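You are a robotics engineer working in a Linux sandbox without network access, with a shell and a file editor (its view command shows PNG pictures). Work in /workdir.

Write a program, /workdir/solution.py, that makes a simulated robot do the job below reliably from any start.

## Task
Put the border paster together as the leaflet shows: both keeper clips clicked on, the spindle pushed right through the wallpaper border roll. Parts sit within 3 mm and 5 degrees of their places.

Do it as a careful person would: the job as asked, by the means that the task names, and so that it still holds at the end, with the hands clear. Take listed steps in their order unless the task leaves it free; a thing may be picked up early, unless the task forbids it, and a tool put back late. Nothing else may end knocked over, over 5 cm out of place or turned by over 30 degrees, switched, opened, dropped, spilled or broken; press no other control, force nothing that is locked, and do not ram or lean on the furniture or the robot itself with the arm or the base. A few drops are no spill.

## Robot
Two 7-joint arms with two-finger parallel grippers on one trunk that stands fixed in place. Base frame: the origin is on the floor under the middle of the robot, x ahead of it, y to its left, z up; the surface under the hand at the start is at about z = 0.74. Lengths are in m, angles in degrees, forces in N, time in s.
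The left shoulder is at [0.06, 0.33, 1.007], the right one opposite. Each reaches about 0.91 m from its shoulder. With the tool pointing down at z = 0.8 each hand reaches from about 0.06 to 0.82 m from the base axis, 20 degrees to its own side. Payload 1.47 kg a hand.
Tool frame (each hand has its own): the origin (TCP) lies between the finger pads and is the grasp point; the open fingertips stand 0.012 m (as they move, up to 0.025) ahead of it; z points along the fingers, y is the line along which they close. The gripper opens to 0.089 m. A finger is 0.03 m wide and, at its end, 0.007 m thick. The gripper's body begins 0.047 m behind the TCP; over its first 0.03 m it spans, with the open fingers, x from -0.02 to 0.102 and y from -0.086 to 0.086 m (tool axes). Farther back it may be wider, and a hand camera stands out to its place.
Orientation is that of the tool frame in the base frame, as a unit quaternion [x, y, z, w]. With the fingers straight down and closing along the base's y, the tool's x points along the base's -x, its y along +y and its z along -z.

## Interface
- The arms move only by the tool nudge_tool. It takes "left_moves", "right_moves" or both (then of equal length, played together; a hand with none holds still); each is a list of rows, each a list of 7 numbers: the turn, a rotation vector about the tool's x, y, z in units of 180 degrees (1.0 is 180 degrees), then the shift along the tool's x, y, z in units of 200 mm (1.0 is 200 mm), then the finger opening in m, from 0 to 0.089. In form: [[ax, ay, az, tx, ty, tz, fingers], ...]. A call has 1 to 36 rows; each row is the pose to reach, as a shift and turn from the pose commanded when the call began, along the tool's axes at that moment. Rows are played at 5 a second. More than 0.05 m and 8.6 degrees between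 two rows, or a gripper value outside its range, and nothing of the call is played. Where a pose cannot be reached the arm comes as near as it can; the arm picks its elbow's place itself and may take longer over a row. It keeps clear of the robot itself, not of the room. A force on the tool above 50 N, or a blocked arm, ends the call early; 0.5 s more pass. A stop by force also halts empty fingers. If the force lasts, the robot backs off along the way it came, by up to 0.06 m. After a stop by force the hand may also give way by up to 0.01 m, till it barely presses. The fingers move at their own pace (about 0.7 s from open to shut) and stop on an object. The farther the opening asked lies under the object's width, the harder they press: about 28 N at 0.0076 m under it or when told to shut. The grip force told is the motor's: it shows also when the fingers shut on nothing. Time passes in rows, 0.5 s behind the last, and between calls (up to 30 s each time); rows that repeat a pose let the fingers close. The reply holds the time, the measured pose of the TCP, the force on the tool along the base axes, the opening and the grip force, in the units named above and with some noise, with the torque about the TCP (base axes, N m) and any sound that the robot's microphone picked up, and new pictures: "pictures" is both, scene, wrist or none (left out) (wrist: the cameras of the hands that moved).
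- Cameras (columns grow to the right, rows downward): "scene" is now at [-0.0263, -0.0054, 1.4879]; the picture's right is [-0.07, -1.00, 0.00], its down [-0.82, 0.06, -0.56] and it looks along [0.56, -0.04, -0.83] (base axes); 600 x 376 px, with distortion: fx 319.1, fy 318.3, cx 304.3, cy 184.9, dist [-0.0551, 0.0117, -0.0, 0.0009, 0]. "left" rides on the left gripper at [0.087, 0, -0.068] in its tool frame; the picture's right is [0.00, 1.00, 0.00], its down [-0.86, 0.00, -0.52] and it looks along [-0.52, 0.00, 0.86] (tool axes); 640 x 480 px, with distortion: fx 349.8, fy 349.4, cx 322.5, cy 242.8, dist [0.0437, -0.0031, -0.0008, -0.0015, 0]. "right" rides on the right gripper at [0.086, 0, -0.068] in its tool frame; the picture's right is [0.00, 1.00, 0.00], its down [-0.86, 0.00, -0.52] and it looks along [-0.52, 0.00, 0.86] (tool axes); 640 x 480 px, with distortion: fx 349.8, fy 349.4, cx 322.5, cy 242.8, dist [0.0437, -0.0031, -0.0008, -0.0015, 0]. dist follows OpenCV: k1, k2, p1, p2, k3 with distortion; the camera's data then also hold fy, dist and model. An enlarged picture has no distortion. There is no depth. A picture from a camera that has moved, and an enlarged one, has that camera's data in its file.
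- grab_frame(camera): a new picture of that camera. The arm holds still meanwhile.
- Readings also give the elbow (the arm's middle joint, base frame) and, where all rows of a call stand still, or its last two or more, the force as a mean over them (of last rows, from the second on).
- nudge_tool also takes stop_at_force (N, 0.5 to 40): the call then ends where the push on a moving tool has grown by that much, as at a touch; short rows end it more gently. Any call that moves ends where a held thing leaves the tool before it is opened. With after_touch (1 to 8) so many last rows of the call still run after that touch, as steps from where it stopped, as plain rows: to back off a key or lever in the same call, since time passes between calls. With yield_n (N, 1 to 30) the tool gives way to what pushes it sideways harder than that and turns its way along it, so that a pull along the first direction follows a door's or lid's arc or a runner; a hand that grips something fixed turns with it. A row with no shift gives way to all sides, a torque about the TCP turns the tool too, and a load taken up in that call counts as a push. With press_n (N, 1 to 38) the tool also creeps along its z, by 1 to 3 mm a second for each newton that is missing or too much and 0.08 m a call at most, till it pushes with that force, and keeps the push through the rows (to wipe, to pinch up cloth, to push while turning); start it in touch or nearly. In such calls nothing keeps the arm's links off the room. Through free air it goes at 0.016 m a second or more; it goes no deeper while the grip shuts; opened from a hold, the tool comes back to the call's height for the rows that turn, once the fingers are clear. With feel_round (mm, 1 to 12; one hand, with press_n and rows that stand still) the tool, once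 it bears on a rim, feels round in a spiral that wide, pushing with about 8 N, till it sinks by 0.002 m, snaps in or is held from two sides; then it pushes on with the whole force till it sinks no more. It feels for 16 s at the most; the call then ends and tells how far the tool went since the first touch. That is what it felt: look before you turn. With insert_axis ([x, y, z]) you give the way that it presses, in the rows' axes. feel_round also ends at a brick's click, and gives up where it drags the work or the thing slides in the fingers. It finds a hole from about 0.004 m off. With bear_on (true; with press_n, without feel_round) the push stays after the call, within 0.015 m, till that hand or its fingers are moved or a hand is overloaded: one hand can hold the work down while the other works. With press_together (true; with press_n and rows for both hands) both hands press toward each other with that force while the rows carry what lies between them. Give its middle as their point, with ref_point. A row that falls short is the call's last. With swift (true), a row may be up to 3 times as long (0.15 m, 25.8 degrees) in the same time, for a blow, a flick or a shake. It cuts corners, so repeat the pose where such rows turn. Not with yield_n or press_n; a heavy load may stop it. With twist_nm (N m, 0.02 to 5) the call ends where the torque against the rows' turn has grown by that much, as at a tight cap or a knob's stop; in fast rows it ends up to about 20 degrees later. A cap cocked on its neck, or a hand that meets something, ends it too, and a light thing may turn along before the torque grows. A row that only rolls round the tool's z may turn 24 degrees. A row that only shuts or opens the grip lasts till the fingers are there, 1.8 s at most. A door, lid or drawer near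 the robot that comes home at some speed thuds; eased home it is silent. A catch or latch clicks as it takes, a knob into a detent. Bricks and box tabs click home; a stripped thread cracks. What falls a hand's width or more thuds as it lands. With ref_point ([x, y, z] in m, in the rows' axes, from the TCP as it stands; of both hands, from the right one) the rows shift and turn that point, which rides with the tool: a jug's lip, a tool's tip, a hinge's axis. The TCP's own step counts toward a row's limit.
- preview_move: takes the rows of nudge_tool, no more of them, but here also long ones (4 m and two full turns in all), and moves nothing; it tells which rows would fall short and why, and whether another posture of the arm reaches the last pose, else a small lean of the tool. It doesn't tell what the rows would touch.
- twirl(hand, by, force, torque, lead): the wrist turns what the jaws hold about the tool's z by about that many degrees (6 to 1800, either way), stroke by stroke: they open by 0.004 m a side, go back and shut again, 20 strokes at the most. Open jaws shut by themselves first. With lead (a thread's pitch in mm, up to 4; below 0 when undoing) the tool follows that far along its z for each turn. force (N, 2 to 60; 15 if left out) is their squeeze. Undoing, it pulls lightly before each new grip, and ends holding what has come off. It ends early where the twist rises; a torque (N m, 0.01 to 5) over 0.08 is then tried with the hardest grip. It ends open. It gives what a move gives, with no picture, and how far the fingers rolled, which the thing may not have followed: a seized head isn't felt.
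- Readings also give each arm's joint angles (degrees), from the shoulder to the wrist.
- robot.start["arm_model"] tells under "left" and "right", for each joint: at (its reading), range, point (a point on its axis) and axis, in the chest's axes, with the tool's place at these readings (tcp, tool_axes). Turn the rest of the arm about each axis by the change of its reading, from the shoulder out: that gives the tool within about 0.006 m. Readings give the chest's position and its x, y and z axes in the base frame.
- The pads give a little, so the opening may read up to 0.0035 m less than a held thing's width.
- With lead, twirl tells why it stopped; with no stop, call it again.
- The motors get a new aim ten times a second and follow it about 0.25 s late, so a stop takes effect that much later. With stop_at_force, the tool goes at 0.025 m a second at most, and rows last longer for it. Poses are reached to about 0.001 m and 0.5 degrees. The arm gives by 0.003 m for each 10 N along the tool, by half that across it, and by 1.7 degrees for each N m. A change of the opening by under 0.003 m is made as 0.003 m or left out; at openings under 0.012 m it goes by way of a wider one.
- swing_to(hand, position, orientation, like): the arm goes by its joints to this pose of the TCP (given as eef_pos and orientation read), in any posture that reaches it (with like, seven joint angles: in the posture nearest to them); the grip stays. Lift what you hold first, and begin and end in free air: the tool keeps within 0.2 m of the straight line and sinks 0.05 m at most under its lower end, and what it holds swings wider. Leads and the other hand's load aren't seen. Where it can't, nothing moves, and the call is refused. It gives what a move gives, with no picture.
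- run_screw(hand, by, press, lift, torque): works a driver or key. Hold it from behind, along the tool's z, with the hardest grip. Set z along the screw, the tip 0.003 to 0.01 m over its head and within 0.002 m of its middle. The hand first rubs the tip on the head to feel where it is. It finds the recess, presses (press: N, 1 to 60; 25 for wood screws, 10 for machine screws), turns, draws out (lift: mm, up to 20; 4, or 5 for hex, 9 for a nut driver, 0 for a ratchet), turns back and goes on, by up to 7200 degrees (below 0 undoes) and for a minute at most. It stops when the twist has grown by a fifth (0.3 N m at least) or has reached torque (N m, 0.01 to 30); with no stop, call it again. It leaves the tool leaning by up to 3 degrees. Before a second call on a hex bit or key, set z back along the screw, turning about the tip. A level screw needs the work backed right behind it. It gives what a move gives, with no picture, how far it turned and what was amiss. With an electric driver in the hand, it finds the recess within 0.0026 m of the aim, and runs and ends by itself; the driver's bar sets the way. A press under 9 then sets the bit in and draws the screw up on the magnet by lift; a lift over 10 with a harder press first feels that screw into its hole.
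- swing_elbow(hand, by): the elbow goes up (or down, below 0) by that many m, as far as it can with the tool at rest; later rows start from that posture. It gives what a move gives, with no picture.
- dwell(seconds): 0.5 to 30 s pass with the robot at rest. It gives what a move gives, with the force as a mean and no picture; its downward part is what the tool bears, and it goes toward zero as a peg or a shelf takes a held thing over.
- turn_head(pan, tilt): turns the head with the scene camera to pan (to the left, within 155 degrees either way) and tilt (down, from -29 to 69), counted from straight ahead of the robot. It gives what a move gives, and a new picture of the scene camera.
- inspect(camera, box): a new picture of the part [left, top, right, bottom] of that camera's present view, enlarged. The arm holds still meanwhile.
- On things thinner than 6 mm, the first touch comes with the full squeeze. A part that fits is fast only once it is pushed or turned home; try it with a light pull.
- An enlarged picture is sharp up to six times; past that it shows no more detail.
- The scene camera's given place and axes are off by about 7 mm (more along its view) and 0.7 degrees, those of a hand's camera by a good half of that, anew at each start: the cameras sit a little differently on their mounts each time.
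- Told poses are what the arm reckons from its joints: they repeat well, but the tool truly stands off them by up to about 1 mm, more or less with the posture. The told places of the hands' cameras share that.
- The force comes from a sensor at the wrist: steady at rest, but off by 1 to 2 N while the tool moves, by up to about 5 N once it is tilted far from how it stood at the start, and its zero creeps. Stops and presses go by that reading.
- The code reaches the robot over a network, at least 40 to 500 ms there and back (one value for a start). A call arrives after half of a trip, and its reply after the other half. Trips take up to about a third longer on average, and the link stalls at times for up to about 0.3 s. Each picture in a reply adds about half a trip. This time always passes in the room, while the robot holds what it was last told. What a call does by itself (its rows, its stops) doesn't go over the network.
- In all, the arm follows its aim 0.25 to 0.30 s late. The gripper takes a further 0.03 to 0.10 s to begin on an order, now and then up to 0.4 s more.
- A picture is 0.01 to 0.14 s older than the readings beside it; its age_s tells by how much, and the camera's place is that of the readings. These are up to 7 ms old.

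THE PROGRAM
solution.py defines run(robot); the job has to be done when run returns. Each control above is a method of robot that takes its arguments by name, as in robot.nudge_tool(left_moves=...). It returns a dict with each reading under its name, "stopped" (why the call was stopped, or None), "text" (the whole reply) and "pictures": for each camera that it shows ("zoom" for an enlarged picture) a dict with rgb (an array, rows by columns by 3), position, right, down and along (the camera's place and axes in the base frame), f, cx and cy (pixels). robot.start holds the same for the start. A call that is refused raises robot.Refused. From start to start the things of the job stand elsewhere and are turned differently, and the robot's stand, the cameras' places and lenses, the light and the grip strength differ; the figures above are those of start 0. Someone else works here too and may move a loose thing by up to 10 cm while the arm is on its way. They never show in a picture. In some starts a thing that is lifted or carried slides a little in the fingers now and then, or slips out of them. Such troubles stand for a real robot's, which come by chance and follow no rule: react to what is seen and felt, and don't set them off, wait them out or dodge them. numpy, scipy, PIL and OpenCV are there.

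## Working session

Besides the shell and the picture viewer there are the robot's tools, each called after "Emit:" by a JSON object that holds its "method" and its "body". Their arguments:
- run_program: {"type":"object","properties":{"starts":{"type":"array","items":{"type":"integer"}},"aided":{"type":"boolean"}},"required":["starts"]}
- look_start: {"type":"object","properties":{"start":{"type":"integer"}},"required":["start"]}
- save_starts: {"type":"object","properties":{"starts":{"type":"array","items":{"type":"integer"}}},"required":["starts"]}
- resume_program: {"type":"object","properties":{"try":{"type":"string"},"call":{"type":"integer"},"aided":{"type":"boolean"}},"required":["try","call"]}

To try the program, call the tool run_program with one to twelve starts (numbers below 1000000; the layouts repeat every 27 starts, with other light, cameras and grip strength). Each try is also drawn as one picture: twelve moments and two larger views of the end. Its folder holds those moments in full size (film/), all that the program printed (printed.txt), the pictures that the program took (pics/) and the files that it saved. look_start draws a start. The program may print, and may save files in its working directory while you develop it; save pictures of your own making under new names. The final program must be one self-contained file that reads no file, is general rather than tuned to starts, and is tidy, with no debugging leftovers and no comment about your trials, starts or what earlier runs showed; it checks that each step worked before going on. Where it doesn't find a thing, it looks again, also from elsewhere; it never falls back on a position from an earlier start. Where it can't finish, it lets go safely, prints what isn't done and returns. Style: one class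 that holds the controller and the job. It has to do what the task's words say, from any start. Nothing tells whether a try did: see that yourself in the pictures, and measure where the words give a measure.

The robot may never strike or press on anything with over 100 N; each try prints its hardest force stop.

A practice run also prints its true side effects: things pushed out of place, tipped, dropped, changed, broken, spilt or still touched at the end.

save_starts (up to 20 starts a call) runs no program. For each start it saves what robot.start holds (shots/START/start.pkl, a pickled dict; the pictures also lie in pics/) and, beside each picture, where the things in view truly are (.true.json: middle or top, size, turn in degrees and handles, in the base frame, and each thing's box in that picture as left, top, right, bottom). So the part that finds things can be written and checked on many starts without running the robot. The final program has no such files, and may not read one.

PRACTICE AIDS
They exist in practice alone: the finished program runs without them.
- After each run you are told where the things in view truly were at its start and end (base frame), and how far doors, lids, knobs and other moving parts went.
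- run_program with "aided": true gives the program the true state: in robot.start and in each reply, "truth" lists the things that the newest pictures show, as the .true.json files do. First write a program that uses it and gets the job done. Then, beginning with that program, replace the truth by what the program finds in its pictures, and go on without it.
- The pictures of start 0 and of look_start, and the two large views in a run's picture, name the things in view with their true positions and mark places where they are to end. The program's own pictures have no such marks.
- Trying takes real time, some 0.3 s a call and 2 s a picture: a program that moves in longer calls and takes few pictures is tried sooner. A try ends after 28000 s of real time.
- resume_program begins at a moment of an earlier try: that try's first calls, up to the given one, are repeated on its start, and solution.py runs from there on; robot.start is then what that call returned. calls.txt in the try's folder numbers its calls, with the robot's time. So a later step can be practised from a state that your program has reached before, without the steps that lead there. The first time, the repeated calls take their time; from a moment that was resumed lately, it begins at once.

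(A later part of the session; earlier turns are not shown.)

Emit:
{"method": "run_program", "body": {"starts": [54,55,56,57,59,63,64,66,68,71,72,73], "aided": true}}

```text
start 54: the program ran to its end; ended at 727 s after 249 calls; force stops 0; side effects: none; picture: runs/015_start54/film.png
truly, at the start (base frame, m): paster frame middle [0.479, -0.03, 0.791], turned -90.0 degrees; paste trough middle [0.508, -0.271, 0.756], turned 106.0 degrees; white bearing block middle [0.605, -0.265, 0.752], turned -82.0 degrees; blue bearing block middle [0.499, -0.167, 0.757], turned -81.0 degrees; white bearing block middle [0.696, -0.265, 0.752], turned 118.0 degrees; blue bearing block middle [0.389, -0.359, 0.757], turned 50.0 degrees; ribbed paste roller middle [0.31, 0.046, 0.762], turned -81.0 degrees; press roller middle [0.427, 0.252, 0.772], turned -78.0 degrees; guide rod middle [0.588, 0.286, 0.75], turned 26.0 degrees; roll spindle middle [0.546, 0.269, 0.772], turned -78.0 degrees; wiper bar middle [0.312, -0.15, 0.75], turned 73.0 degrees; wallpaper border roll middle [0.593, -0.465, 0.766], turned -18.0 degrees; keeper clip middle [0.322, -0.306, 0.746], turned 105.0 degrees; keeper clip middle [0.45, -0.431, 0.746], turned -107.0 degrees; roller rest middle [0.452, 0.257, 0.758], turned -78.0 degrees; leaflet middle [0.758, 0.01, 0.873], turned -85.0 degrees
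truly, at the end (base frame, m): paster frame middle [0.479, -0.007, 0.791], turned -91.0 degrees; paste trough middle [0.444, -0.007, 0.764], turned -91.0 degrees; white bearing block middle [0.446, 0.072, 0.788], turned 89.0 degrees; blue bearing block middle [0.442, -0.085, 0.817], turned 89.0 degrees; white bearing block middle [0.442, -0.085, 0.788], turned -91.0 degrees; blue bearing block middle [0.446, 0.071, 0.817], turned -91.0 degrees; ribbed paste roller middle [0.444, -0.006, 0.792], turned 89.0 degrees; press roller middle [0.443, -0.006, 0.826], turned 88.0 degrees; guide rod middle [0.588, 0.286, 0.75], turned 26.0 degrees; roll spindle middle [0.546, 0.269, 0.772], turned -78.0 degrees; wiper bar middle [0.312, -0.15, 0.75], turned 73.0 degrees; wallpaper border roll middle [0.593, -0.465, 0.766], turned -18.0 degrees; keeper clip middle [0.322, -0.306, 0.746], turned 105.0 degrees; keeper clip middle [0.446, 0.072, 0.84], turned 89.0 degrees; yellow tester pot middle [0.445, -0.56, 0.755], turned -60.0 degrees; green mailer left inner wall middle [0.386, -0.676, 0.741], turned to -0.0 degrees (shut 90.0, open 0.0)
truly, parts that move: green mailer left inner wall turns from 90 (shut) to 0 (open) degrees: -0 at the start, -0 to -0 on the way, -0 at the end
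Setback: the clip 1 slipped out of the fingers.
Setback: the arm did not get to its pose.
Setback: the clip 1 slipped out of the fingers.
Setback: the clip 1 is not where it was seen.
Setback: the clip 1 is not where it was seen.
Setback: the clip 1 is not where it was seen.
Setback: the clip 1 is not where it was seen.
Not done: clip, clip, wiper, rod, roll, spindle

start 55: the program ran to its end; ended at 672 s after 290 calls; force stops 0; side effects: none; picture: runs/015_start55/film.png
truly, at the start (base frame, m): paster frame middle [0.421, 0.008, 0.791], turned -89.0 degrees; paste trough middle [0.414, -0.205, 0.756], turned -92.0 degrees; white bearing block middle [0.262, -0.044, 0.752], turned -99.0 degrees; blue bearing block middle [0.348, -0.342, 0.757], turned -137.0 degrees; white bearing block middle [0.372, -0.398, 0.752], turned -82.0 degrees; blue bearing block middle [0.264, 0.011, 0.757], turned 171.0 degrees; ribbed paste roller middle [0.377, 0.262, 0.772], turned -80.0 degrees; press roller middle [0.446, 0.274, 0.772], turned -80.0 degrees; guide rod middle [0.256, 0.259, 0.747], turned 113.0 degrees; roll spindle middle [0.565, 0.288, 0.772], turned -80.0 degrees; wiper bar middle [0.607, -0.228, 0.75], turned 89.0 degrees; wallpaper border roll middle [0.448, -0.46, 0.766], turned 86.0 degrees; keeper clip middle [0.264, -0.322, 0.746], turned -77.0 degrees; keeper clip middle [0.309, -0.459, 0.746], turned -71.0 degrees; roller rest middle [0.47, 0.279, 0.758], turned -80.0 degrees; leaflet middle [0.761, -0.022, 0.873], turned -91.0 degrees
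truly, at the end (base frame, m): paster frame middle [0.421, 0.008, 0.791], turned -89.0 degrees; paste trough middle [0.386, 0.008, 0.764], turned 91.0 degrees; white bearing block middle [0.385, 0.086, 0.788], turned 91.0 degrees; blue bearing block middle [0.387, -0.07, 0.817], turned -89.0 degrees; white bearing block middle [0.387, -0.07, 0.788], turned 91.0 degrees; ribbed paste roller middle [0.386, 0.009, 0.792], turned 91.0 degrees; press roller middle [0.386, 0.008, 0.826], turned 91.0 degrees; guide rod middle [0.437, 0.008, 0.8], turned -89.0 degrees; roll spindle middle [0.489, 0.002, 0.784], turned -89.0 degrees; wiper bar middle [0.338, 0.007, 0.796], turned -89.0 degrees; wallpaper border roll middle [0.489, 0.009, 0.785], turned -89.0 degrees; keeper clip middle [0.385, 0.086, 0.84], turned 91.0 degrees; keeper clip middle [0.387, -0.07, 0.84], turned -89.0 degrees; yellow tester pot middle [0.395, -0.56, 0.755], turned -60.0 degrees; green mailer left inner wall middle [0.336, -0.676, 0.741], turned to -0.0 degrees (shut 90.0, open 0.0); green mailer left wall top middle [0.336, -0.705, 0.741], turned to -0.0 degrees (shut 90.0, open 0.0)
truly, parts that move: green mailer left inner wall turns from 90 (shut) to 0 (open) degrees: -0 at the start, -0 to -0 on the way, -0 at the end; green mailer left wall top turns from 90 (shut) to 0 (open) degrees: -0 at the start, -0 to -0 on the way, -0 at the end
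The paster is put together.

start 56: the simulator could not run this start; take another

start 57: the simulator could not run this start; take another

start 59: the simulator could not run this start; take another

start 63: the simulator could not run this start; take another

start 64: the simulator could not run this start; take another

start 66: the simulator could not run this start; take another

start 68: the program ran to its end; ended at 769 s after 257 calls; force stops 0; side effects: none; picture: runs/015_start68/film.png
truly, at the start (base frame, m): paster frame middle [0.425, 0.081, 0.791], turned 96.0 degrees; paste trough middle [0.384, -0.104, 0.756], turned -104.0 degrees; white bearing block middle [0.259, -0.077, 0.752], turned -117.0 degrees; blue bearing block middle [0.426, -0.236, 0.757], turned 179.0 degrees; white bearing block middle [0.252, 0.039, 0.752], turned 48.0 degrees; blue bearing block middle [0.318, -0.363, 0.757], turned 137.0 degrees; ribbed paste roller middle [0.35, 0.338, 0.772], turned -78.0 degrees; press roller middle [0.418, 0.353, 0.772], turned -78.0 degrees; guide rod middle [0.508, 0.423, 0.753], turned -168.0 degrees; roll spindle middle [0.537, 0.372, 0.772], turned -78.0 degrees; wiper bar middle [0.49, -0.192, 0.75], turned 78.0 degrees; wallpaper border roll middle [0.476, -0.361, 0.766], turned 138.0 degrees; keeper clip middle [0.288, -0.206, 0.746], turned -57.0 degrees; keeper clip middle [0.313, -0.28, 0.746], turned -58.0 degrees; leaflet middle [0.728, -0.007, 0.873], turned -89.0 degrees; roller rest middle [0.443, 0.359, 0.758], turned -78.0 degrees
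truly, at the end (base frame, m): paster frame middle [0.425, 0.081, 0.791], turned 96.0 degrees; paste trough middle [0.459, 0.085, 0.764], turned -84.0 degrees; white bearing block middle [0.452, 0.162, 0.788], turned -84.0 degrees; white bearing block middle [0.468, 0.007, 0.788], turned 96.0 degrees; blue bearing block middle [0.452, 0.162, 0.817], turned -84.0 degrees; ribbed paste roller middle [0.46, 0.085, 0.792], turned -84.0 degrees; press roller middle [0.46, 0.084, 0.826], turned -84.0 degrees; guide rod middle [0.508, 0.425, 0.752], turned -168.0 degrees; roll spindle middle [0.537, 0.372, 0.772], turned -78.0 degrees; wiper bar middle [0.49, -0.192, 0.75], turned 78.0 degrees; wallpaper border roll middle [0.476, -0.361, 0.766], turned 138.0 degrees; keeper clip middle [0.285, -0.201, 0.749], turned 114.0 degrees; keeper clip middle [0.468, 0.007, 0.84], turned -84.0 degrees; green mailer left wall top middle [0.336, -0.605, 0.741], turned to -0.0 degrees (shut 90.0, open 0.0); green mailer left inner wall middle [0.336, -0.576, 0.741], turned to -0.0 degrees (shut 90.0, open 0.0); green mailer left outer wall middle [0.336, -0.635, 0.741], turned to -0.0 degrees (shut 90.0, open 0.0)
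truly, parts that move: green mailer left wall top turns from 90 (shut) to 0 (open) degrees: -0 at the start, -0 to -0 on the way, -0 at the end; green mailer left inner wall turns from 90 (shut) to 0 (open) degrees: -0 at the start, -0 to -0 on the way, -0 at the end; green mailer left outer wall turns from 90 (shut) to 0 (open) degrees: -0 at the start, -0 to -0 on the way, -0 at the end
Setback: the clip 1 slipped out of the fingers.
Setback: found no way to take the clip 1.
Setback: found no way to take the clip.
Setback: found no way to take the clip.
Setback: found no way to take the clip.
Setback: found no way to take the clip.
Setback: found no way to take the clip.
Setback: found no way to take the clip.
Setback: found no way to take the clip.
Not done: clip, wiper, rod, roll, spindle

start 71: the program ran to its end; ended at 556 s after 211 calls; force stops 0; side effects: none; picture: runs/015_start71/film.png
truly, at the start (base frame, m): paster frame middle [0.506, -0.004, 0.791], turned -92.0 degrees; paste trough middle [0.351, -0.379, 0.756], turned 79.0 degrees; white bearing block middle [0.472, -0.254, 0.752], turned -118.0 degrees; blue bearing block middle [0.487, -0.414, 0.757], turned 116.0 degrees; white bearing block middle [0.486, -0.173, 0.752], turned 64.0 degrees; blue bearing block middle [0.639, -0.353, 0.757], turned 144.0 degrees; ribbed paste roller middle [0.351, 0.208, 0.762], turned -81.0 degrees; press roller middle [0.513, 0.295, 0.772], turned -90.0 degrees; guide rod middle [0.569, 0.324, 0.752], turned -172.0 degrees; roll spindle middle [0.633, 0.289, 0.772], turned -90.0 degrees; wiper bar middle [0.632, -0.21, 0.75], turned -80.0 degrees; wallpaper border roll middle [0.525, -0.335, 0.766], turned 0.0 degrees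; keeper clip middle [0.407, -0.245, 0.746], turned -87.0 degrees; keeper clip middle [0.429, -0.42, 0.746], turned -36.0 degrees; roller rest middle [0.538, 0.295, 0.758], turned -90.0 degrees
truly, at the end (base frame, m): paster frame middle [0.506, -0.004, 0.791], turned -92.0 degrees; paste trough middle [0.471, -0.003, 0.764], turned -92.0 degrees; white bearing block middle [0.473, 0.075, 0.788], turned 88.0 degrees; white bearing block middle [0.469, -0.081, 0.788], turned -92.0 degrees; blue bearing block middle [0.468, -0.081, 0.817], turned -92.0 degrees; ribbed paste roller middle [0.471, -0.002, 0.792], turned 88.0 degrees; press roller middle [0.471, -0.002, 0.826], turned 88.0 degrees; guide rod middle [0.569, 0.324, 0.752], turned -172.0 degrees; roll spindle middle [0.633, 0.289, 0.772], turned -90.0 degrees; wiper bar middle [0.632, -0.21, 0.75], turned -80.0 degrees; wallpaper border roll middle [0.525, -0.335, 0.766], turned 0.0 degrees; keeper clip middle [0.473, 0.075, 0.84], turned 88.0 degrees; keeper clip middle [0.469, -0.488, 0.746], turned -45.0 degrees; green mailer left inner wall middle [0.436, -0.626, 0.741], turned to -0.0 degrees (shut 90.0, open 0.0); green mailer left wall top middle [0.436, -0.655, 0.741], turned to -0.0 degrees (shut 90.0, open 0.0); green mailer left front ear middle [0.365, -0.695, 0.741], turned to -0.0 degrees (shut 90.0, open 0.0)
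truly, parts that move: green mailer left inner wall turns from 90 (shut) to 0 (open) degrees: -0 at the start, -0 to -0 on the way, -0 at the end; green mailer left wall top turns from 90 (shut) to 0 (open) degrees: -0 at the start, -0 to -0 on the way, -0 at the end; green mailer left front ear turns from 90 (shut) to 0 (open) degrees: -0 at the start, -0 to -0 on the way, -0 at the end
Setback: the fingers missed the clip 2.
Setback: found no way to take the clip.
Setback: found no way to take the clip.
Setback: found no way to take the clip.
Setback: found no way to take the clip.
Setback: found no way to take the clip.
Setback: found no way to take the clip.
Not done: clip, wiper, rod, roll, spindle

start 72: the simulator could not run this start; take another

start 73: the simulator could not run this start; take another
```

```bash
cd /workdir; ls runs | grep 015; ls runs/015_start56 runs/015_start54 | head -30; cat runs/015_start54/log.txt | cut -c1-220
```

```text
015_start54
015_start55
015_start56
015_start57
015_start59
015_start63
015_start64
015_start66
015_start68
015_start71
015_start72
015_start73
runs/015_start54:
calls.txt
film
film.png
log.txt
pics
printed.txt
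solution.py
state_102.pkl
state_124.pkl
state_143.pkl
state_158.pkl
state_176.pkl
state_193.pkl
state_227.pkl
state_228.pkl
state_235.pkl
state_239.pkl
state_242.pkl
state_245.pkl
state_37.pkl
state_57.pkl
state_83.pkl
views.pkl

runs/015_start56:
log.txt
pics
printed.txt
solution.py
[12]   #5 discover  new frame[-1, 12, 3] unfound []
[35] mount right [-0.3, 1.9, 4.3, -0.3, 0.1, 0.6] table 0.7414 frame [479.05 -28.86 741.36] -89.65 [0, 1, 1]
[63] mount left [-3.1, 4.9, 0.4, 0.1, 0.1, -0.1] table 0.7401 frame [478.53 -29.52 740.07] -89.76 [0, 0, 0]
[103]   #37 discover  new rest? unfound []
[103]   #37 discover  new paste roller[0, 1, 1] clip 1[0, -1, 0] spindle[0, 1, 0] roll[1, 0, 1] press roller[0, -1, 0] white block 1[1, 0, -1] wiper[-1, 0, 0] trough[0, 0, 0] blue block 1[1, -1, -1] pot? clip 2[0, -1, -1
[103] STEP trough #37
[150]   took right cost 0.5 tilt 0 gaps 24/8 g 56.0 F 25.7 q [8, 16, 0, 132, 0, 31, 81]
[161]   #48 held 0.78/301 slid [0.0, -0.0, -0.2] frame [-0.4, 1.3, 1.0, 0.1, 0.0, 0.1] off [0.4, -0.8, 106.2, -0.0, -0.2, -0.0] lag [0.2, -0.0, -0.3]
[168]   #50 held 0.80/278 slid [-0.0, -0.1, -0.0] off [-0.4, 0.3, 19.9, 0.0, -0.2, -0.0] lag [-0.5, 0.4, 0.0]
[174]   #53 held 0.78/284 slid [-0.0, -0.0, 0.0] off [0.5, 0.6, -0.0, 0.0, -0.1, 0.0] lag [-0.3, 0.3, 1.4]
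[182]   #57 fitted 0.89/361 [-0.1, 0.8, 0.4, -0.2, 0.5, 0.1] true [-1, 1, 1]
[182] STEP white block 1 #57
[201]   took right cost 0.4 tilt 0 gaps 24/8 g 18.8 F 25.6 q [7, 30, 0, 110, 0, 40, -1]
[209]   #69 held 0.98/247 slid [0.8, -0.5, 0.4] off [-0.0, -1.1, 80.1, -0.2, -0.0, -0.1] lag [-0.6, 0.4, 0.5]
[216]    #71 feel 6 stop short 58.4 [0.0, 0.1, 0.2]
[216]   #72 held 0.97/240 slid [-0.0, 0.0, -0.1] off [-0.6, 0.3, 57.4, -0.2, -0.0, -0.1] lag [-0.8, 0.1, 0.0]
[223]   #75 held 0.97/247 slid [0.0, -0.0, 0.1] frame [0.3, 0.4, 0.7, 0.0, -0.0, -0.0] off [-0.4, 0.2, 71.0, -0.3, 0.0, -0.1] lag [-0.2, 0.7, 0.7]
[229]    #77 feel 6 stop short 58.1 [0.2, 0.1, -0.3]
[229]    #78 stop stopped in row 12 (right hand): it sank and bears again, or is held from two sides; the co [0.2, 0.9, -0.1]
[240]    #78 ROUND ['the right tool went since the first touch: [-0.0019, -0.001, 0.0002]', 'stopped in row 12 (right hand): it sank and bears again, or is held from two sides; the commanded pose is now the measured one'
[240]   #79 held 0.75/62 slid [0.4, -0.4, 0.1] frame [0.4, -1.0, -0.7, -0.1, 0.0, 0.3] off [0.1, -1.3, 1.0, 0.6, 0.6, -0.8] lag [0.0, 0.0, 0.0]
[248]   #83 fitted 0.81/151 [0.1, -0.5, 0.3, 0.1, 0.4, -0.5] true [1, 1, 0]
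[248] STEP white block 2 #83
[264]   #88 observe white block 2 [2, 0, 0] moved
[273]   took right cost 0.9 tilt 0 gaps 24/8 g 18.8 F 25.8 q [6, 46, 0, 82, 0, 52, 158]
[281]   #95 held 0.99/245 slid [0.2, -0.6, 0.3] off [-1.0, 0.6, 79.3, 0.4, -0.1, -0.1] lag [-0.8, 0.2, -0.1]
[291]   #98 held 0.92/48 slid [0.3, -0.3, 0.4] off [-0.3, 0.9, 0.4, 0.4, -0.0, -0.1] lag [-0.8, 0.1, 1.8]
[299]   #102 fitted 0.79/150 [-0.3, 0.7, 0.8, -0.2, -0.0, -0.0] true [1, 0, 1]
[299] STEP paste roller #102
[321]   took right cost 1.2 tilt 12 gaps 24/8 g 43.6 F 26.0 q [58, 13, 0, 139, -25, 22, -19]
[332]   #115 held 0.82/229 slid [-0.0, -0.9, 0.2] frame [-0.9, -0.0, 0.6, 0.1, -0.0, 0.1] off [0.2, 0.6, 85.3, -0.2, -0.3, -0.2] lag [-0.6, 0.3, 0.2]
[338]   #117 held 0.83/229 slid [-0.0, -0.1, -0.1] off [-0.6, 0.1, 26.1, -0.1, -0.1, -0.2] lag [-0.5, -0.1, -0.5]
[346]    #119 feel 6 ran short 2.2 [-0.4, 0.4, 0.9]
[346]   #120 held 0.84/227 slid [0.0, 0.1, -0.0] off [-0.7, 0.5, 0.0, -0.0, 0.1, -0.1] lag [-0.9, 0.8, 1.8]
[353]   #124 fitted 0.87/260 [-0.5, 0.4, -0.7, 0.0, -0.3, -0.2] true [0, 1, 1]
[353] STEP blue block 1 #124
[370]   #129 observe blue block 1 [2, -1, 0] moved
[379]   took right cost 1.0 tilt 0 gaps 24/8 g 18.8 F 26.2 q [-5, -3, 0, 157, 0, 26, -145]
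[388]   #136 held 1.00/285 slid [0.6, -0.2, -0.0] off [-0.3, 0.3, 55.6, 0.1, -0.1, 0.1] lag [-0.6, -0.4, 0.2]
[396]   #139 held 0.95/195 slid [0.1, -0.0, 0.2] off [-0.3, 0.5, 0.0, 0.2, -0.1, 0.1] lag [-0.3, 0.3, 1.3]
[403]   #143 fitted 0.87/284 [-0.2, 0.5, 0.4, -0.5, -0.0, -0.1] true [-1, 0, 0]
[403] ASIDE blue block 2 #143 [ 508. -210.  757.] -89
[423]   took right cost 0.0 tilt 0 gaps 24/8 g 32.0 F 25.3 q [20, 18, 0, 129, 0, 33, 101]
[435]    #154 feel 4 stop short 2.4 [-0.2, -0.2, 0.1]
[441] STEP blue block 2 #158
[457]   took right cost 0.9 tilt 0 gaps 24/8 g 18.8 F 25.9 q [15, 17, 0, 130, 0, 34, 15]
[465]   #169 held 0.99/283 slid [-0.2, -0.1, 0.3] off [0.3, 0.1, 55.4, 0.2, -0.1, 0.3] lag [0.2, 0.6, 0.3]
[474]    #171 feel 6 stop short 2.1 [0.0, 0.2, 0.6]
[474]   #172 held 0.93/160 slid [-0.5, 0.5, 0.2] off [0.2, 0.1, -0.2, 0.3, 0.0, 0.3] lag [0.5, 0.7, -0.0]
[482]   #176 fitted 0.87/281 [0.2, 0.5, 0.6, -0.5, -0.1, 0.5] true [1, 1, 0]
[482] STEP press roller #176
[489]   #179 observe press roller [0, 2, -1] moved
[500]   took right cost 0.0 tilt 0 gaps 24/8 g 23.6 F 25.3 q [58, 57, 0, 61, 0, 63, 136]
[510]   #186 held 0.80/175 slid [0.3, -0.6, -0.0] frame [0.4, -0.1, 0.7, 0.1, 0.0, 0.0] off [-0.3, -0.3, 42.0, -0.1, 0.1, -0.0] lag [0.5, -0.7, 0.6]
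[518]   #189 held 0.94/170 slid [-0.7, 0.1, 0.1] off [0.5, -0.9, -0.6, -0.1, 0.2, 0.1] lag [-0.5, 0.0, 0.6]
[525]   #193 fitted 0.89/227 [0.1, -0.9, -1.5, 0.0, 0.1, 0.1] true [1, 0, 1]
[525] STEP clip 1 #193
[547]   took right cost 1.9 tilt 0 gaps 24/8 g 18.0 F 26.0 q [-15, 10, 0, 143, 0, 27, 2]
[556]   #203 held 1.00/161 slid [-0.0, -0.0, 0.1] frame [-0.8, 0.2, -0.1, -0.1, -0.0, -0.0] off [0.3, -0.6, 22.2, -0.1, 0.1, -0.0] lag [-0.5, -0.2, -0.0]
[559]    #205 heard: snap
[564]    #205 feel 28 stop short 10.3 [1.2, -2.2, -11.5]
[565]   #207 held 0.98/160 slid [0.2, -1.5, -0.3] frame [1.6, 0.5, 0.0, -0.0, 0.1, -0.1] off [0.9, -0.6, 3.1, 0.2, -0.2, -0.2] lag [2.0, 0.1, 0.7]
[570]    #208 feel 5 ran short 2.9 [1.1, -3.0, -13.0]
[572]    #209 feel 10 ran short 2.4 [0.0, -3.3, -13.4]
[572]   #210 TRUTH trough is 14 off, at [0.443, -0.022, 0.775] -91.0 8
[572]   #210 TRUTH white block is 22 off, at [0.444, 0.051, 0.81] 89.0 8
[572]   #210 TRUTH blue block is 20 off, at [0.443, 0.048, 0.838] -91.0 8
[572]   #210 held 0.64/211 slid [0.6, 0.5, -0.8] frame [-1.7, -1.2, -1.8, -0.0, -0.0, -1.6] off [5.2, -1.8, 22.7, 0.6, -0.1, 0.7] lag [2.3, -0.4, -0.5]
[576]    #211 feel 6 ran short 5.0 [-0.9, 1.7, -7.8]
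[581]    #212 feel 28 ran short 13.0 [-4.0, 6.7, 0.8]
[582]   #214 held 0.97/160 slid [-0.1, 0.6, -0.2] frame [-3.5, 0.6, 1.8, 0.1, -0.0, 1.0] off [1.2, -0.5, 4.9, 0.1, 0.5, -0.4] lag [-2.6, -1.9, 5.1]
[587]    #215 feel 5 ran short 3.3 [-1.8, 0.9, -10.1]
[589]    #216 feel 10 ran short 3.0 [-0.2, -2.6, -13.1]
[589]   #217 TRUTH white block is 23 off, at [0.445, 0.057, 0.811] 89.0 9
[589]   #217 held 0.58/194 slid [0.5, 0.9, -0.6] frame [-2.3, 0.2, -1.6, -0.1, 0.0, -1.5] off [5.7, -1.9, 24.2, 0.7, -0.2, 0.6] lag [2.4, 0.7, 1.6]
[593]    #218 feel 6 ran short 5.9 [-1.7, 2.5, -6.4]
[598]    #219 feel 28 ran short 13.2 [-2.3, 6.7, -0.4]
[599]   #221 held 0.97/160 slid [-0.4, 0.5, 0.2] frame [-3.4, 0.6, 1.5, 0.0, 0.0, 1.0] off [1.4, -0.8, 4.4, -0.1, 0.4, -0.4] lag [-3.8, -2.6, 4.5]
[604]    #222 feel 5 ran short 3.9 [-1.9, 1.5, -9.1]
[606]    #223 feel 10 ran short 2.6 [-0.3, -2.7, -12.7]
[606]   #224 TRUTH trough is 14 off, at [0.445, -0.01, 0.776] -92.0 9
[606]   #224 TRUTH white block is 23 off, at [0.446, 0.064, 0.811] 88.0 9
[606]   #224 TRUTH blue block is 21 off, at [0.445, 0.06, 0.839] -91.0 9
[606]   #224 held 0.61/188 slid [0.7, 0.7, -0.9] frame [-2.8, -0.2, -1.5, -0.0, -0.0, -1.4] off [5.8, -1.9, 24.2, 0.6, 0.1, 0.6] lag [2.2, 0.4, 1.3]
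[610]    #225 feel 6 ran short 5.1 [0.5, 1.6, -7.0]
[615]    #226 feel 28 ran short 14.2 [-4.0, 6.3, 2.9]
[615]    #227 stop stopped in row 1 (right hand): the held thing left the tool; the commanded pose is now the [0.1, -0.3, -0.3]
[616] PRINT Setback: the clip 1 slipped out of the fingers.
[616] STEP clip 1 #227
[631] PRINT Setback: the arm did not get to its pose.
[631] STEP clip 1 #228
[648]   #231 observe clip 1 [1, 0, 3] moved clip 19
[659]   took right cost 2.1 tilt 1 gaps 24/8 g 18.0 F 25.6 q [46, 22, 0, 105, -2, 53, 48]
[659]    #235 stop stopped in row 4 (right hand): the held thing left the tool; the commanded pose is now the [-0.5, -0.2, -0.2]
[661] PRINT Setback: the clip 1 slipped out of the fingers.
[661] STEP clip 1 #235
[675]   #239 TRUTH clip is 44 off, at [0.446, 0.072, 0.84] 89.0 0
[675]   #239 discover clip 1 new unfound ['clip 1']
[675]   #239 observe clip 1 [2, -4, 44] moved frame10 paste roller10 press roller10 white block 110 trough10 blue block 110 white block 210 blue block 210
[675] PRINT Setback: the clip 1 is not where it was seen.
[675] STEP clip 1 #239
[690]   #242 discover clip 1 new unfound ['clip 1']
[690]   #242 observe clip 1 [2, -4, 44] moved
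[690] PRINT Setback: the clip 1 is not where it was seen.
[690] STEP clip 1 #242
[705]   #245 discover clip 1 new unfound ['clip 1']
[705]   #245 observe clip 1 [2, -4, 44] moved
[705] PRINT Setback: the clip 1 is not where it was seen.
[705] STEP clip 1 #245
[721]   #248 discover clip 1 new unfound ['clip 1']
[721]   #248 observe clip 1 [2, -4, 44] moved
[721] PRINT Setback: the clip 1 is not where it was seen.
[727] PRINT Not done: clip, clip, wiper, rod, roll, spindle
[727] END cpu 357
```

```bash
cd /workdir; for s in 56 57 59 63 64 66 72 73; do echo "== $s"; ls -la --time-style=full-iso runs/015_start$s | awk '{print $5,$7,$9}' | tr '\n' ';' | cut -c1-400; echo; ls runs/015_start$s/pics | wc -l; tail -n 4 runs/015_start$s/log.txt | cut -c1-200; cat runs/015_start$s/printed.txt | tail -n 3; done; for s in 54 55 68 71; do ls -la --time-style=full-iso runs/015_start$s/{log.txt,film.png,solution.py}| awk '{print $7,$9}'; done; free -m; nproc
```

```text
== 56
  ;4096 20:49:18.786371728 .;4096 20:49:47.842372954 ..;4096 20:51:28.918377217 .link;319 20:50:58.018375914 log.txt;4096 20:51:28.629309026 pics;0 20:49:17.475261338 printed.txt;101089 20:49:16.888673748 solution.py;

34
[12]   #5 discover  new frame[5, 3, -2] unfound []
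[25]   #9 discover  new frame[8, 0, 2] unfound []
[34] mount right [5.7, 0.4, 1.5, -0.1, 0.5, 0.8] table 0.7406 frame [416.34 -71.39 740.62] -90.14 [-1, 0, 1]
[60] mount left [1.3, -3.2, -0.5, 0.1, 0.3, 0.2] table 0.7406 frame [416.26 -72.05 740.58] -90.1 [-1, -1, 1]
== 57
  ;4096 21:24:11.498459995 .;4096 20:49:47.842372954 ..;4096 21:24:12.586460041 .link;624 21:24:12.106460021 log.txt;4096 20:50:47.398395916 pics;0 20:48:51.401254168 printed.txt;101089 20:48:50.823164455 solution.py;11068857 21:24:11.506459996 state_37.pkl;

38
[54] mount left [-0.6, -2.4, 0.9, -0.5, -0.3, 0.4] table 0.7409 frame [447.87 -15.39 740.94] 179.22 [0, 1, 1]
[77]   #37 discover  new rest? unfound []
[77]   #37 discover  new white block 1[1, 0, 0] roll[0, 0, 1] wiper[1, 0, 0] press roller[1, -1, 1] clip 1[0, 0, 0] spindle[1, 1, 1] blue block 1[1, 0, -1] pot? paste roller[441, -393, 1] white block 
[77] STEP trough #37
== 59
  ;4096 21:23:51.934459170 .;4096 20:49:47.842372954 ..;4096 21:23:53.665926534 .link;734 21:23:52.950459213 log.txt;4096 20:51:00.478786601 pics;0 20:48:50.417388024 printed.txt;101089 20:48:49.810370506 solution.py;11029185 21:23:51.950459171 state_37.pkl;

38
[56] mount left [1.6, 4.6, 3.8, -0.5, 0.0, -0.2] table 0.7399 frame [425.45  78.51 739.9 ] 14.79 [-1, 1, 0]
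[76]   #37 discover  new rest? unfound []
[76]   #37 discover  new white block 1[0, 1, -1] paste roller[0, 1, -1] clip 1[0, 0, 0] roll[1, -1, 1] spindle[0, 1, 0] trough[0, -1, 0] wiper[1, 0, -2] blue block 1[1, -1, -1] pot? clip 2[1, 0, -2] p
[76] STEP trough #37
== 63
  ;4096 20:49:20.306371792 .;4096 20:49:47.842372954 ..;4096 20:51:22.634376952 .link;310 21:16:40.394440968 log.txt;4096 20:51:22.626322043 pics;0 20:49:19.176725905 printed.txt;101089 20:49:18.621874528 solution.py;

38
[10]   #5 discover  new frame[-9, -3, 5] unfound []
[28] mount right [-1.7, 0.8, 4.9, -0.0, 0.1, 0.4] table 0.74 frame [417.08  -1.49 740.03] 88.97 [0, -1, 0]
[51] mount left [-0.9, 0.7, -0.6, -0.0, -0.4, 0.4] table 0.7406 frame [417.29  -0.49 740.64] 88.97 [0, 0, 1]
[70]   #37 discover  new rest? unfound []
== 64
  ;4096 20:48:52.558370622 .;4096 20:49:47.842372954 ..;4096 20:51:00.346376012 .link;365 20:51:18.854376792 log.txt;4096 20:51:00.333226087 pics;0 20:48:51.458370575 printed.txt;101089 20:48:50.909461026 solution.py;

38
[18]   #7 discover  new frame[4, 0, -2] unfound []
[33] mount right [-1.7, 1.4, -0.6, 0.0, -0.1, -0.1] table 0.7388 frame [478.72 -19.38 738.8 ] -0.12 [1, 0, -1]
[58] mount left [-0.8, -1.9, 2.0, 0.1, -0.5, 0.4] table 0.7419 frame [479.   -19.07 741.92] -0.09 [1, 0, 2]
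[83]   #37 discover  new rest? unfound []
== 66
  ;4096 20:48:52.598370624 .;4096 20:49:47.842372954 ..;4096 20:51:04.754376198 .link;366 21:16:02.166439356 log.txt;4096 20:51:04.749761476 pics;0 20:48:51.523729276 printed.txt;101089 20:48:50.976872685 solution.py;

38
[18]   #7 discover  new frame[-5, -2, -3] unfound []
[33] mount right [3.1, 0.6, -3.9, 0.3, 0.3, -0.3] table 0.7401 frame [455.31  98.12 740.11] 77.61 [0, -1, 0]
[58] mount left [-7.0, 1.5, -3.2, -0.0, 0.1, 0.1] table 0.7401 frame [455.28  98.41 740.15] 77.61 [0, -1, 0]
[80]   #37 discover  new rest? unfound []
== 72
  ;4096 20:49:21.066371824 .;4096 20:49:47.842372954 ..;4096 20:51:28.950377218 .link;308 21:16:35.826440776 log.txt;4096 20:51:28.726377209 pics;0 20:49:19.705432253 printed.txt;101089 20:49:19.086933990 solution.py;

38
[10]   #5 discover  new frame[-3, 4, 5] unfound []
[28] mount right [1.3, 1.5, -4.1, 0.0, -0.3, 0.3] table 0.7407 frame [503.76  30.66 740.68] 87.16 [0, 0, 1]
[51] mount left [-3.5, 1.5, -0.9, 0.1, 0.4, 0.0] table 0.7407 frame [504.23  30.71 740.7 ] 87.32 [0, 0, 1]
[71]   #37 discover  new rest? unfound []
== 73
  ;4096 20:49:21.422371839 .;4096 20:49:47.842372954 ..;4096 20:51:28.990377220 .link;321 20:51:03.998376166 log.txt;4096 20:51:28.642377205 pics;0 20:49:20.116130467 printed.txt;101089 20:49:19.522264172 solution.py;

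32
[11]   #5 discover  new frame[3, 7, -3] unfound []
[28] mount right [-0.2, 0.0, 9.0, 0.1, 0.0, -0.1] table 0.7408 frame [352.56  -2.72 740.82] 174.04 [0, 1, 1]
[41]   #18 discover  new frame[1, 8, -5] unfound []
[54] mount left [5.0, -3.7, -8.9, 0.1, -0.6, 0.1] table 0.7409 frame [352.97  -3.57 740.9 ] 173.92 [0, 0, 1]
00:00:00.000000000 runs/015_start54/film.png
21:38:55.594497285 runs/015_start54/log.txt
20:49:47.851482384 runs/015_start54/solution.py
00:00:00.000000000 runs/015_start55/film.png
21:37:52.890494640 runs/015_start55/log.txt
20:49:46.399684166 runs/015_start55/solution.py
00:00:00.000000000 runs/015_start68/film.png
21:47:16.150518398 runs/015_start68/log.txt
20:49:44.617276871 runs/015_start68/solution.py
00:00:00.000000000 runs/015_start71/film.png
21:34:10.490485260 runs/015_start71/log.txt
20:49:43.487014223 runs/015_start71/solution.py
               total        used        free      shared  buff/cache   available
Mem:            3984         352        3059          13         795        3631
Swap:              0           0           0
2
```

```bash
cd /workdir; for s in 55; do echo "== $s"; cat runs/015_start$s/log.txt | cut -c1-200 | sed -n '5,200p'; done
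```

```text
== 55
[87]   #37 discover  new paste roller[0, 0, -1] rod[-1, 0, -2] spindle[1, 1, 0] roll[0, -1, 0] wiper[0, -1, 0] white block 1[0, 0, -1] blue block 1[1, -1, -1] trough[0, -1, -1] clip 1[0, -1, -1] pot? 
[87] STEP trough #37
[131]   took right cost 0.5 tilt 0 gaps 24/8 g 56.0 F 27.6 q [20, 5, 0, 149, 0, 26, 112]
[141]   #48 held 0.74/285 slid [-0.5, 0.2, -0.0] frame [0.1, 0.9, -0.4, 0.0, 0.0, 0.0] off [0.2, -0.4, 107.5, 0.0, -0.1, -0.4] lag [-0.1, -0.1, -0.2]
[147]   #50 held 0.74/269 slid [0.0, -0.1, -0.1] off [-0.5, 0.1, 20.0, 0.0, -0.1, 0.1] lag [-0.5, 0.1, -0.3]
[153]   #53 held 0.78/274 slid [-0.0, -0.0, -0.0] off [0.1, 0.3, 0.3, -0.1, -0.2, 0.1] lag [-0.1, 0.1, 1.7]
[159]   #57 fitted 0.93/363 [-0.2, 0.5, 0.2, -0.1, 0.3, 0.2] true [0, -1, 0]
[159] STEP white block 2 #57
[173]   took right cost 0.6 tilt 0 gaps 24/8 g 18.7 F 27.9 q [55, 2, 0, 154, 0, 25, -116]
[182]   #67 held 0.96/274 slid [-0.2, 0.3, 0.8] frame [-0.9, -0.8, -0.1, -0.0, -0.1, -0.0] off [0.7, 1.0, 78.8, 0.8, 0.1, 0.0] lag [-0.8, 0.3, -0.2]
[191]   #70 held 0.94/47 slid [0.3, -0.1, 0.5] off [-0.2, 1.0, -0.2, 0.8, 0.0, -0.0] lag [-0.3, 0.2, 1.5]
[197]   #74 fitted 0.93/140 [-0.3, 0.7, 0.6, -0.3, 0.2, -0.1] true [-1, 0, 0]
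[197] STEP white block 1 #74
[213]   took right cost 0.7 tilt 0 gaps 24/8 g 19.3 F 28.1 q [-12, -3, 0, 160, 0, 24, -20]
[220]   #86 held 0.98/255 slid [-0.0, 0.7, 0.5] frame [-0.9, 1.2, -0.2, 0.0, 0.0, 0.0] off [-0.0, -2.0, 78.8, -0.4, -0.0, -0.2] lag [-0.6, -0.8, 0.2]
[226]    #88 feel 6 stop short 58.3 [-1.2, -0.5, 0.6]
[226]   #89 held 0.97/267 slid [-0.1, 0.1, -0.1] off [-0.3, 0.2, 56.7, 0.2, -0.1, -0.2] lag [-0.4, 0.1, -0.1]
[232]   #92 held 0.97/274 slid [0.1, -0.0, 0.2] off [-0.3, 0.3, 71.1, 0.0, -0.1, -0.3] lag [-0.4, 0.2, 0.4]
[237]    #94 feel 6 stop short 58.5 [-0.7, -0.2, 0.3]
[237]    #95 stop stopped in row 12 (right hand): it sank and bears again, or is held from two sides; the co [-0.6, -0.1, 0.5]
[243]    #95 ROUND ['the right tool went since the first touch: [-0.0009, -0.0004, -0.0568]', 'stopped in row 12 (right hand): it sank and bears again, or is held from two sides; the commanded pose is
[243]   #96 held 0.89/69 slid [0.7, -0.3, 0.3] off [-0.3, -1.1, 0.4, -0.6, 0.0, 0.7] lag [0.0, 0.0, 0.0]
[249]   #100 fitted 0.87/149 [-0.1, -0.3, 0.6, 0.0, -0.4, 0.1] true [1, 1, 0]
[249] STEP paste roller #100
[262]   #105 observe paste roller [0, 0, 0] moved rest5
[272]   took right cost 0.0 tilt 0 gaps 24/8 g 43.9 F 27.5 q [62, 52, 0, 70, 0, 59, 142]
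[280]   #112 held 0.81/222 slid [-2.7, 0.3, -0.1] frame [1.3, -0.6, -0.1, 0.1, -0.0, -0.0] off [1.4, 1.0, 84.8, 0.0, 0.0, -0.1] lag [0.0, 0.1, 0.1]
[285]   #114 held 0.85/222 slid [-0.0, -0.0, -0.1] off [0.1, -0.4, 25.9, 0.0, -0.1, -0.1] lag [-0.2, -0.2, -0.6]
[291]    #116 feel 6 ran short 2.1 [-0.7, 0.9, 1.7]
[291]   #117 held 0.90/211 slid [0.0, 0.1, 0.1] off [-0.6, 0.7, -0.1, 0.1, -0.1, -0.1] lag [-1.0, 0.2, 1.8]
[297]   #121 fitted 0.90/256 [-0.2, 0.7, -0.7, -0.0, 0.3, -0.1] true [0, -2, -1]
[297] STEP blue block 2 #121
[312]   took right cost 0.9 tilt 0 gaps 24/8 g 18.7 F 28.5 q [59, 7, 0, 144, 0, 29, -21]
[318]   #131 held 0.97/285 slid [0.0, 0.3, 0.4] off [1.1, 0.6, 53.7, 0.4, -0.2, 0.0] lag [0.3, 0.6, -0.4]
[326]   #134 held 0.93/219 slid [-0.2, 0.3, 0.2] frame [-0.4, -1.3, 0.3, -0.0, 0.0, 0.0] off [0.0, 0.3, -0.7, 0.2, -0.2, 0.0] lag [-0.3, -0.4, 1.5]
[331]   #138 fitted 0.91/281 [-0.1, 0.6, 0.3, -0.4, -0.2, -0.2] true [-1, 0, -1]
[331] STEP blue block 1 #138
[345]   took right cost 1.3 tilt 15 gaps 24/8 g 18.7 F 27.8 q [-8, -4, 0, 155, 14, 41, 27]
[349]   #147 held 0.96/291 slid [-0.2, 0.7, 0.4] off [0.0, 0.7, 54.2, -0.6, -0.1, -0.4] lag [-0.1, -0.1, 0.2]
[356]   #150 held 0.90/182 slid [-0.1, 0.3, -0.5] off [-0.1, -0.7, -0.6, 0.4, -0.1, -0.0] lag [-0.0, -0.1, 1.6]
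[362]   #154 fitted 0.92/267 [0.2, -0.5, 0.2, -0.5, -0.1, -0.3] true [-1, -1, 0]
[362] STEP press roller #154
[371]   #158 observe press roller [0, 1, -2] moved rest5
[381]   took left cost 0.0 tilt 0 gaps 24/8 g 23.6 F 27.7 q [8, 5, 0, 146, 0, 29, -72]
[389]   #165 held 0.83/197 slid [-0.3, -0.4, 0.7] off [-0.2, 0.2, 41.6, 0.1, 0.7, 0.2] lag [-0.2, 0.2, 0.1]
[396]   #168 held 0.94/193 slid [-0.1, 0.2, -0.3] off [0.7, 0.1, -0.4, 0.1, 0.2, 0.3] lag [-0.3, 0.3, 1.2]
[402]   #172 fitted 0.90/242 [0.6, -0.0, -1.7, -0.0, -0.3, 0.3] true [-1, -1, 0]
[402] STEP clip 2 #172
[424]   took left cost 1.9 tilt 0 gaps 24/8 g 18.0 F 27.8 q [73, 56, 0, 65, 0, 59, -94]
[430]   #181 held 0.94/159 slid [0.3, -0.6, 0.1] off [0.7, 0.7, 22.7, 0.3, -0.0, -0.0] lag [0.6, 0.1, -0.1]
[433]    #183 heard: snap
[437]    #183 feel 28 ran short 9.4 [-5.9, 6.7, 19.4]
[438]   #185 held 0.94/161 slid [0.0, -0.1, 0.3] off [0.0, 0.8, 0.7, 0.7, 0.0, -0.1] lag [0.2, 0.5, -0.0]
[443]   #189 fitted 0.99/226 [0.0, 0.6, 0.6, 0.1, 0.2, -0.1] true [-1, -1, 0]
[443] STEP clip 1 #189
[460]   took right cost 2.1 tilt 15 gaps 24/8 g 18.0 F 27.1 q [-21, -1, 0, 156, -15, 38, -27]
[465]   #199 held 0.96/186 slid [0.4, 0.2, 0.0] off [-1.8, -0.4, 21.3, -0.1, 0.3, 0.2] lag [0.7, 0.1, -0.3]
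[468]    #201 heard: snap
[473]    #201 feel 28 ran short 9.3 [-7.4, -7.2, 20.6]
[474]   #203 held 0.97/186 slid [-0.1, 0.0, -0.2] off [0.0, -0.9, 0.3, -0.1, -0.0, 0.3] lag [0.1, 0.5, -0.0]
[480]   #207 fitted 0.99/225 [0.1, -0.7, 0.7, 0.1, 0.2, 0.2] true [-1, -1, 0]
[480] STEP wiper #207
[499]   took right cost 3.1 tilt 0 gaps 24/5 g 14.0 F 27.5 q [11, 32, 0, 108, 0, 41, 102]
[508]   #218 held 0.90/311 slid [-0.2, 0.3, 0.3] frame [-0.9, 0.7, 0.3, -0.0, 0.1, -0.0] off [0.9, -0.6, 68.4, 0.1, 0.5, -0.2] lag [-0.0, -0.3, 0.1]
[513]   #220 held 0.91/311 slid [-0.0, 0.3, -0.1] off [-0.2, -0.1, 31.8, 0.2, -0.1, -0.3] lag [0.1, -0.1, 0.4]
[519]   #223 held 0.92/307 slid [0.1, -0.2, -0.2] off [-0.2, -0.0, -0.0, 0.2, 0.1, -0.1] lag [-0.1, -0.5, 1.3]
[525]   #227 fitted 0.87/326 [-0.1, 0.4, 0.8, 1.2, 0.2, -0.0] true [0, 0, 0]
[525] STEP rod #227
[536]   #232 observe rod [-2, 1, 1] moved
[544]   took right cost 0.1 tilt 1 gaps 24/8 g 13.7 F 28.1 q [72, 44, 0, 87, -1, 50, 140]
[554]   #240 held 0.94/170 slid [-0.1, -0.2, -0.2] off [0.8, -0.0, 60.7, 0.0, -0.3, -0.1] lag [0.4, 0.3, 0.0]
[558]   #242 held 0.92/170 slid [0.0, -0.1, -0.1] off [-0.3, 0.6, 28.3, -0.0, -0.3, 0.0] lag [0.1, 0.5, -0.2]
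[564]    #244 feel 6 stop short 3.4 [-0.4, -0.5, -0.2]
[564]   #245 held 0.91/168 slid [0.0, -0.2, -0.3] off [0.0, -0.2, 2.0, -0.0, 0.1, 0.1] lag [-0.2, 0.2, -0.0]
[570]   #249 fitted 0.93/184 [0.3, -0.7, 0.2, -0.0, 0.7, 0.2] true [0, 0, 0]
[570] STEP roll #249
[587]   took right cost 0.4 tilt 0 gaps 24/8 g 52.7 F 27.8 q [-18, 9, 0, 142, 0, 29, 76]
[592]   #258 held 0.90/302 slid [0.0, -0.8, -0.2] off [0.1, -0.4, 97.9, 0.2, -0.3, 0.1] lag [-0.4, -0.4, -0.4]
[598]   #260 held 0.90/302 slid [0.1, -0.2, -0.1] off [-0.3, -0.2, 20.1, 0.2, 0.1, 0.0] lag [-0.1, -0.4, -0.3]
[604]    #262 feel 6 stop short 3.7 [0.1, -0.1, -2.3]
[604]   #263 held 0.90/287 slid [-0.0, -0.0, -0.1] off [-0.6, 0.1, 2.0, 0.3, -0.0, -0.0] lag [-0.2, -0.1, -0.1]
[610]   #267 fitted 0.75/409 [-0.1, -0.2, 0.8, 0.0, 0.1, 0.1] true [0, 0, -1]
[610] STEP spindle #267
[631]   took right cost 3.9 tilt 12 gaps 24/8 g 21.6 F 27.9 q [47, 60, 0, 57, -9, 54, -48]
[636]   #276 held 0.79/112 slid [-0.4, 0.3, 1.1] off [191.3, 0.0, 82.0, 0.1, -0.0, -0.1] lag [-0.7, 0.0, -0.0]
[642]   #278 held 0.76/110 slid [-1.0, 0.0, -0.4] off [192.4, 0.7, 0.3, 0.1, 0.0, -0.0] lag [0.4, 0.6, 0.3]
[663]   #285 held 1.00/10 slid [0.4, 0.1, 0.0] off [-0.6, -0.0, 0.4, 0.2, 0.2, 0.1] lag [-0.4, 0.4, -0.0]
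[669]   #289 fitted 0.63/38 [0.2, -0.1, -0.0, -0.0, 0.3, -0.1] true [0, 1, 0]
[672] PRINT The paster is put together.
[672] END cpu 316
```

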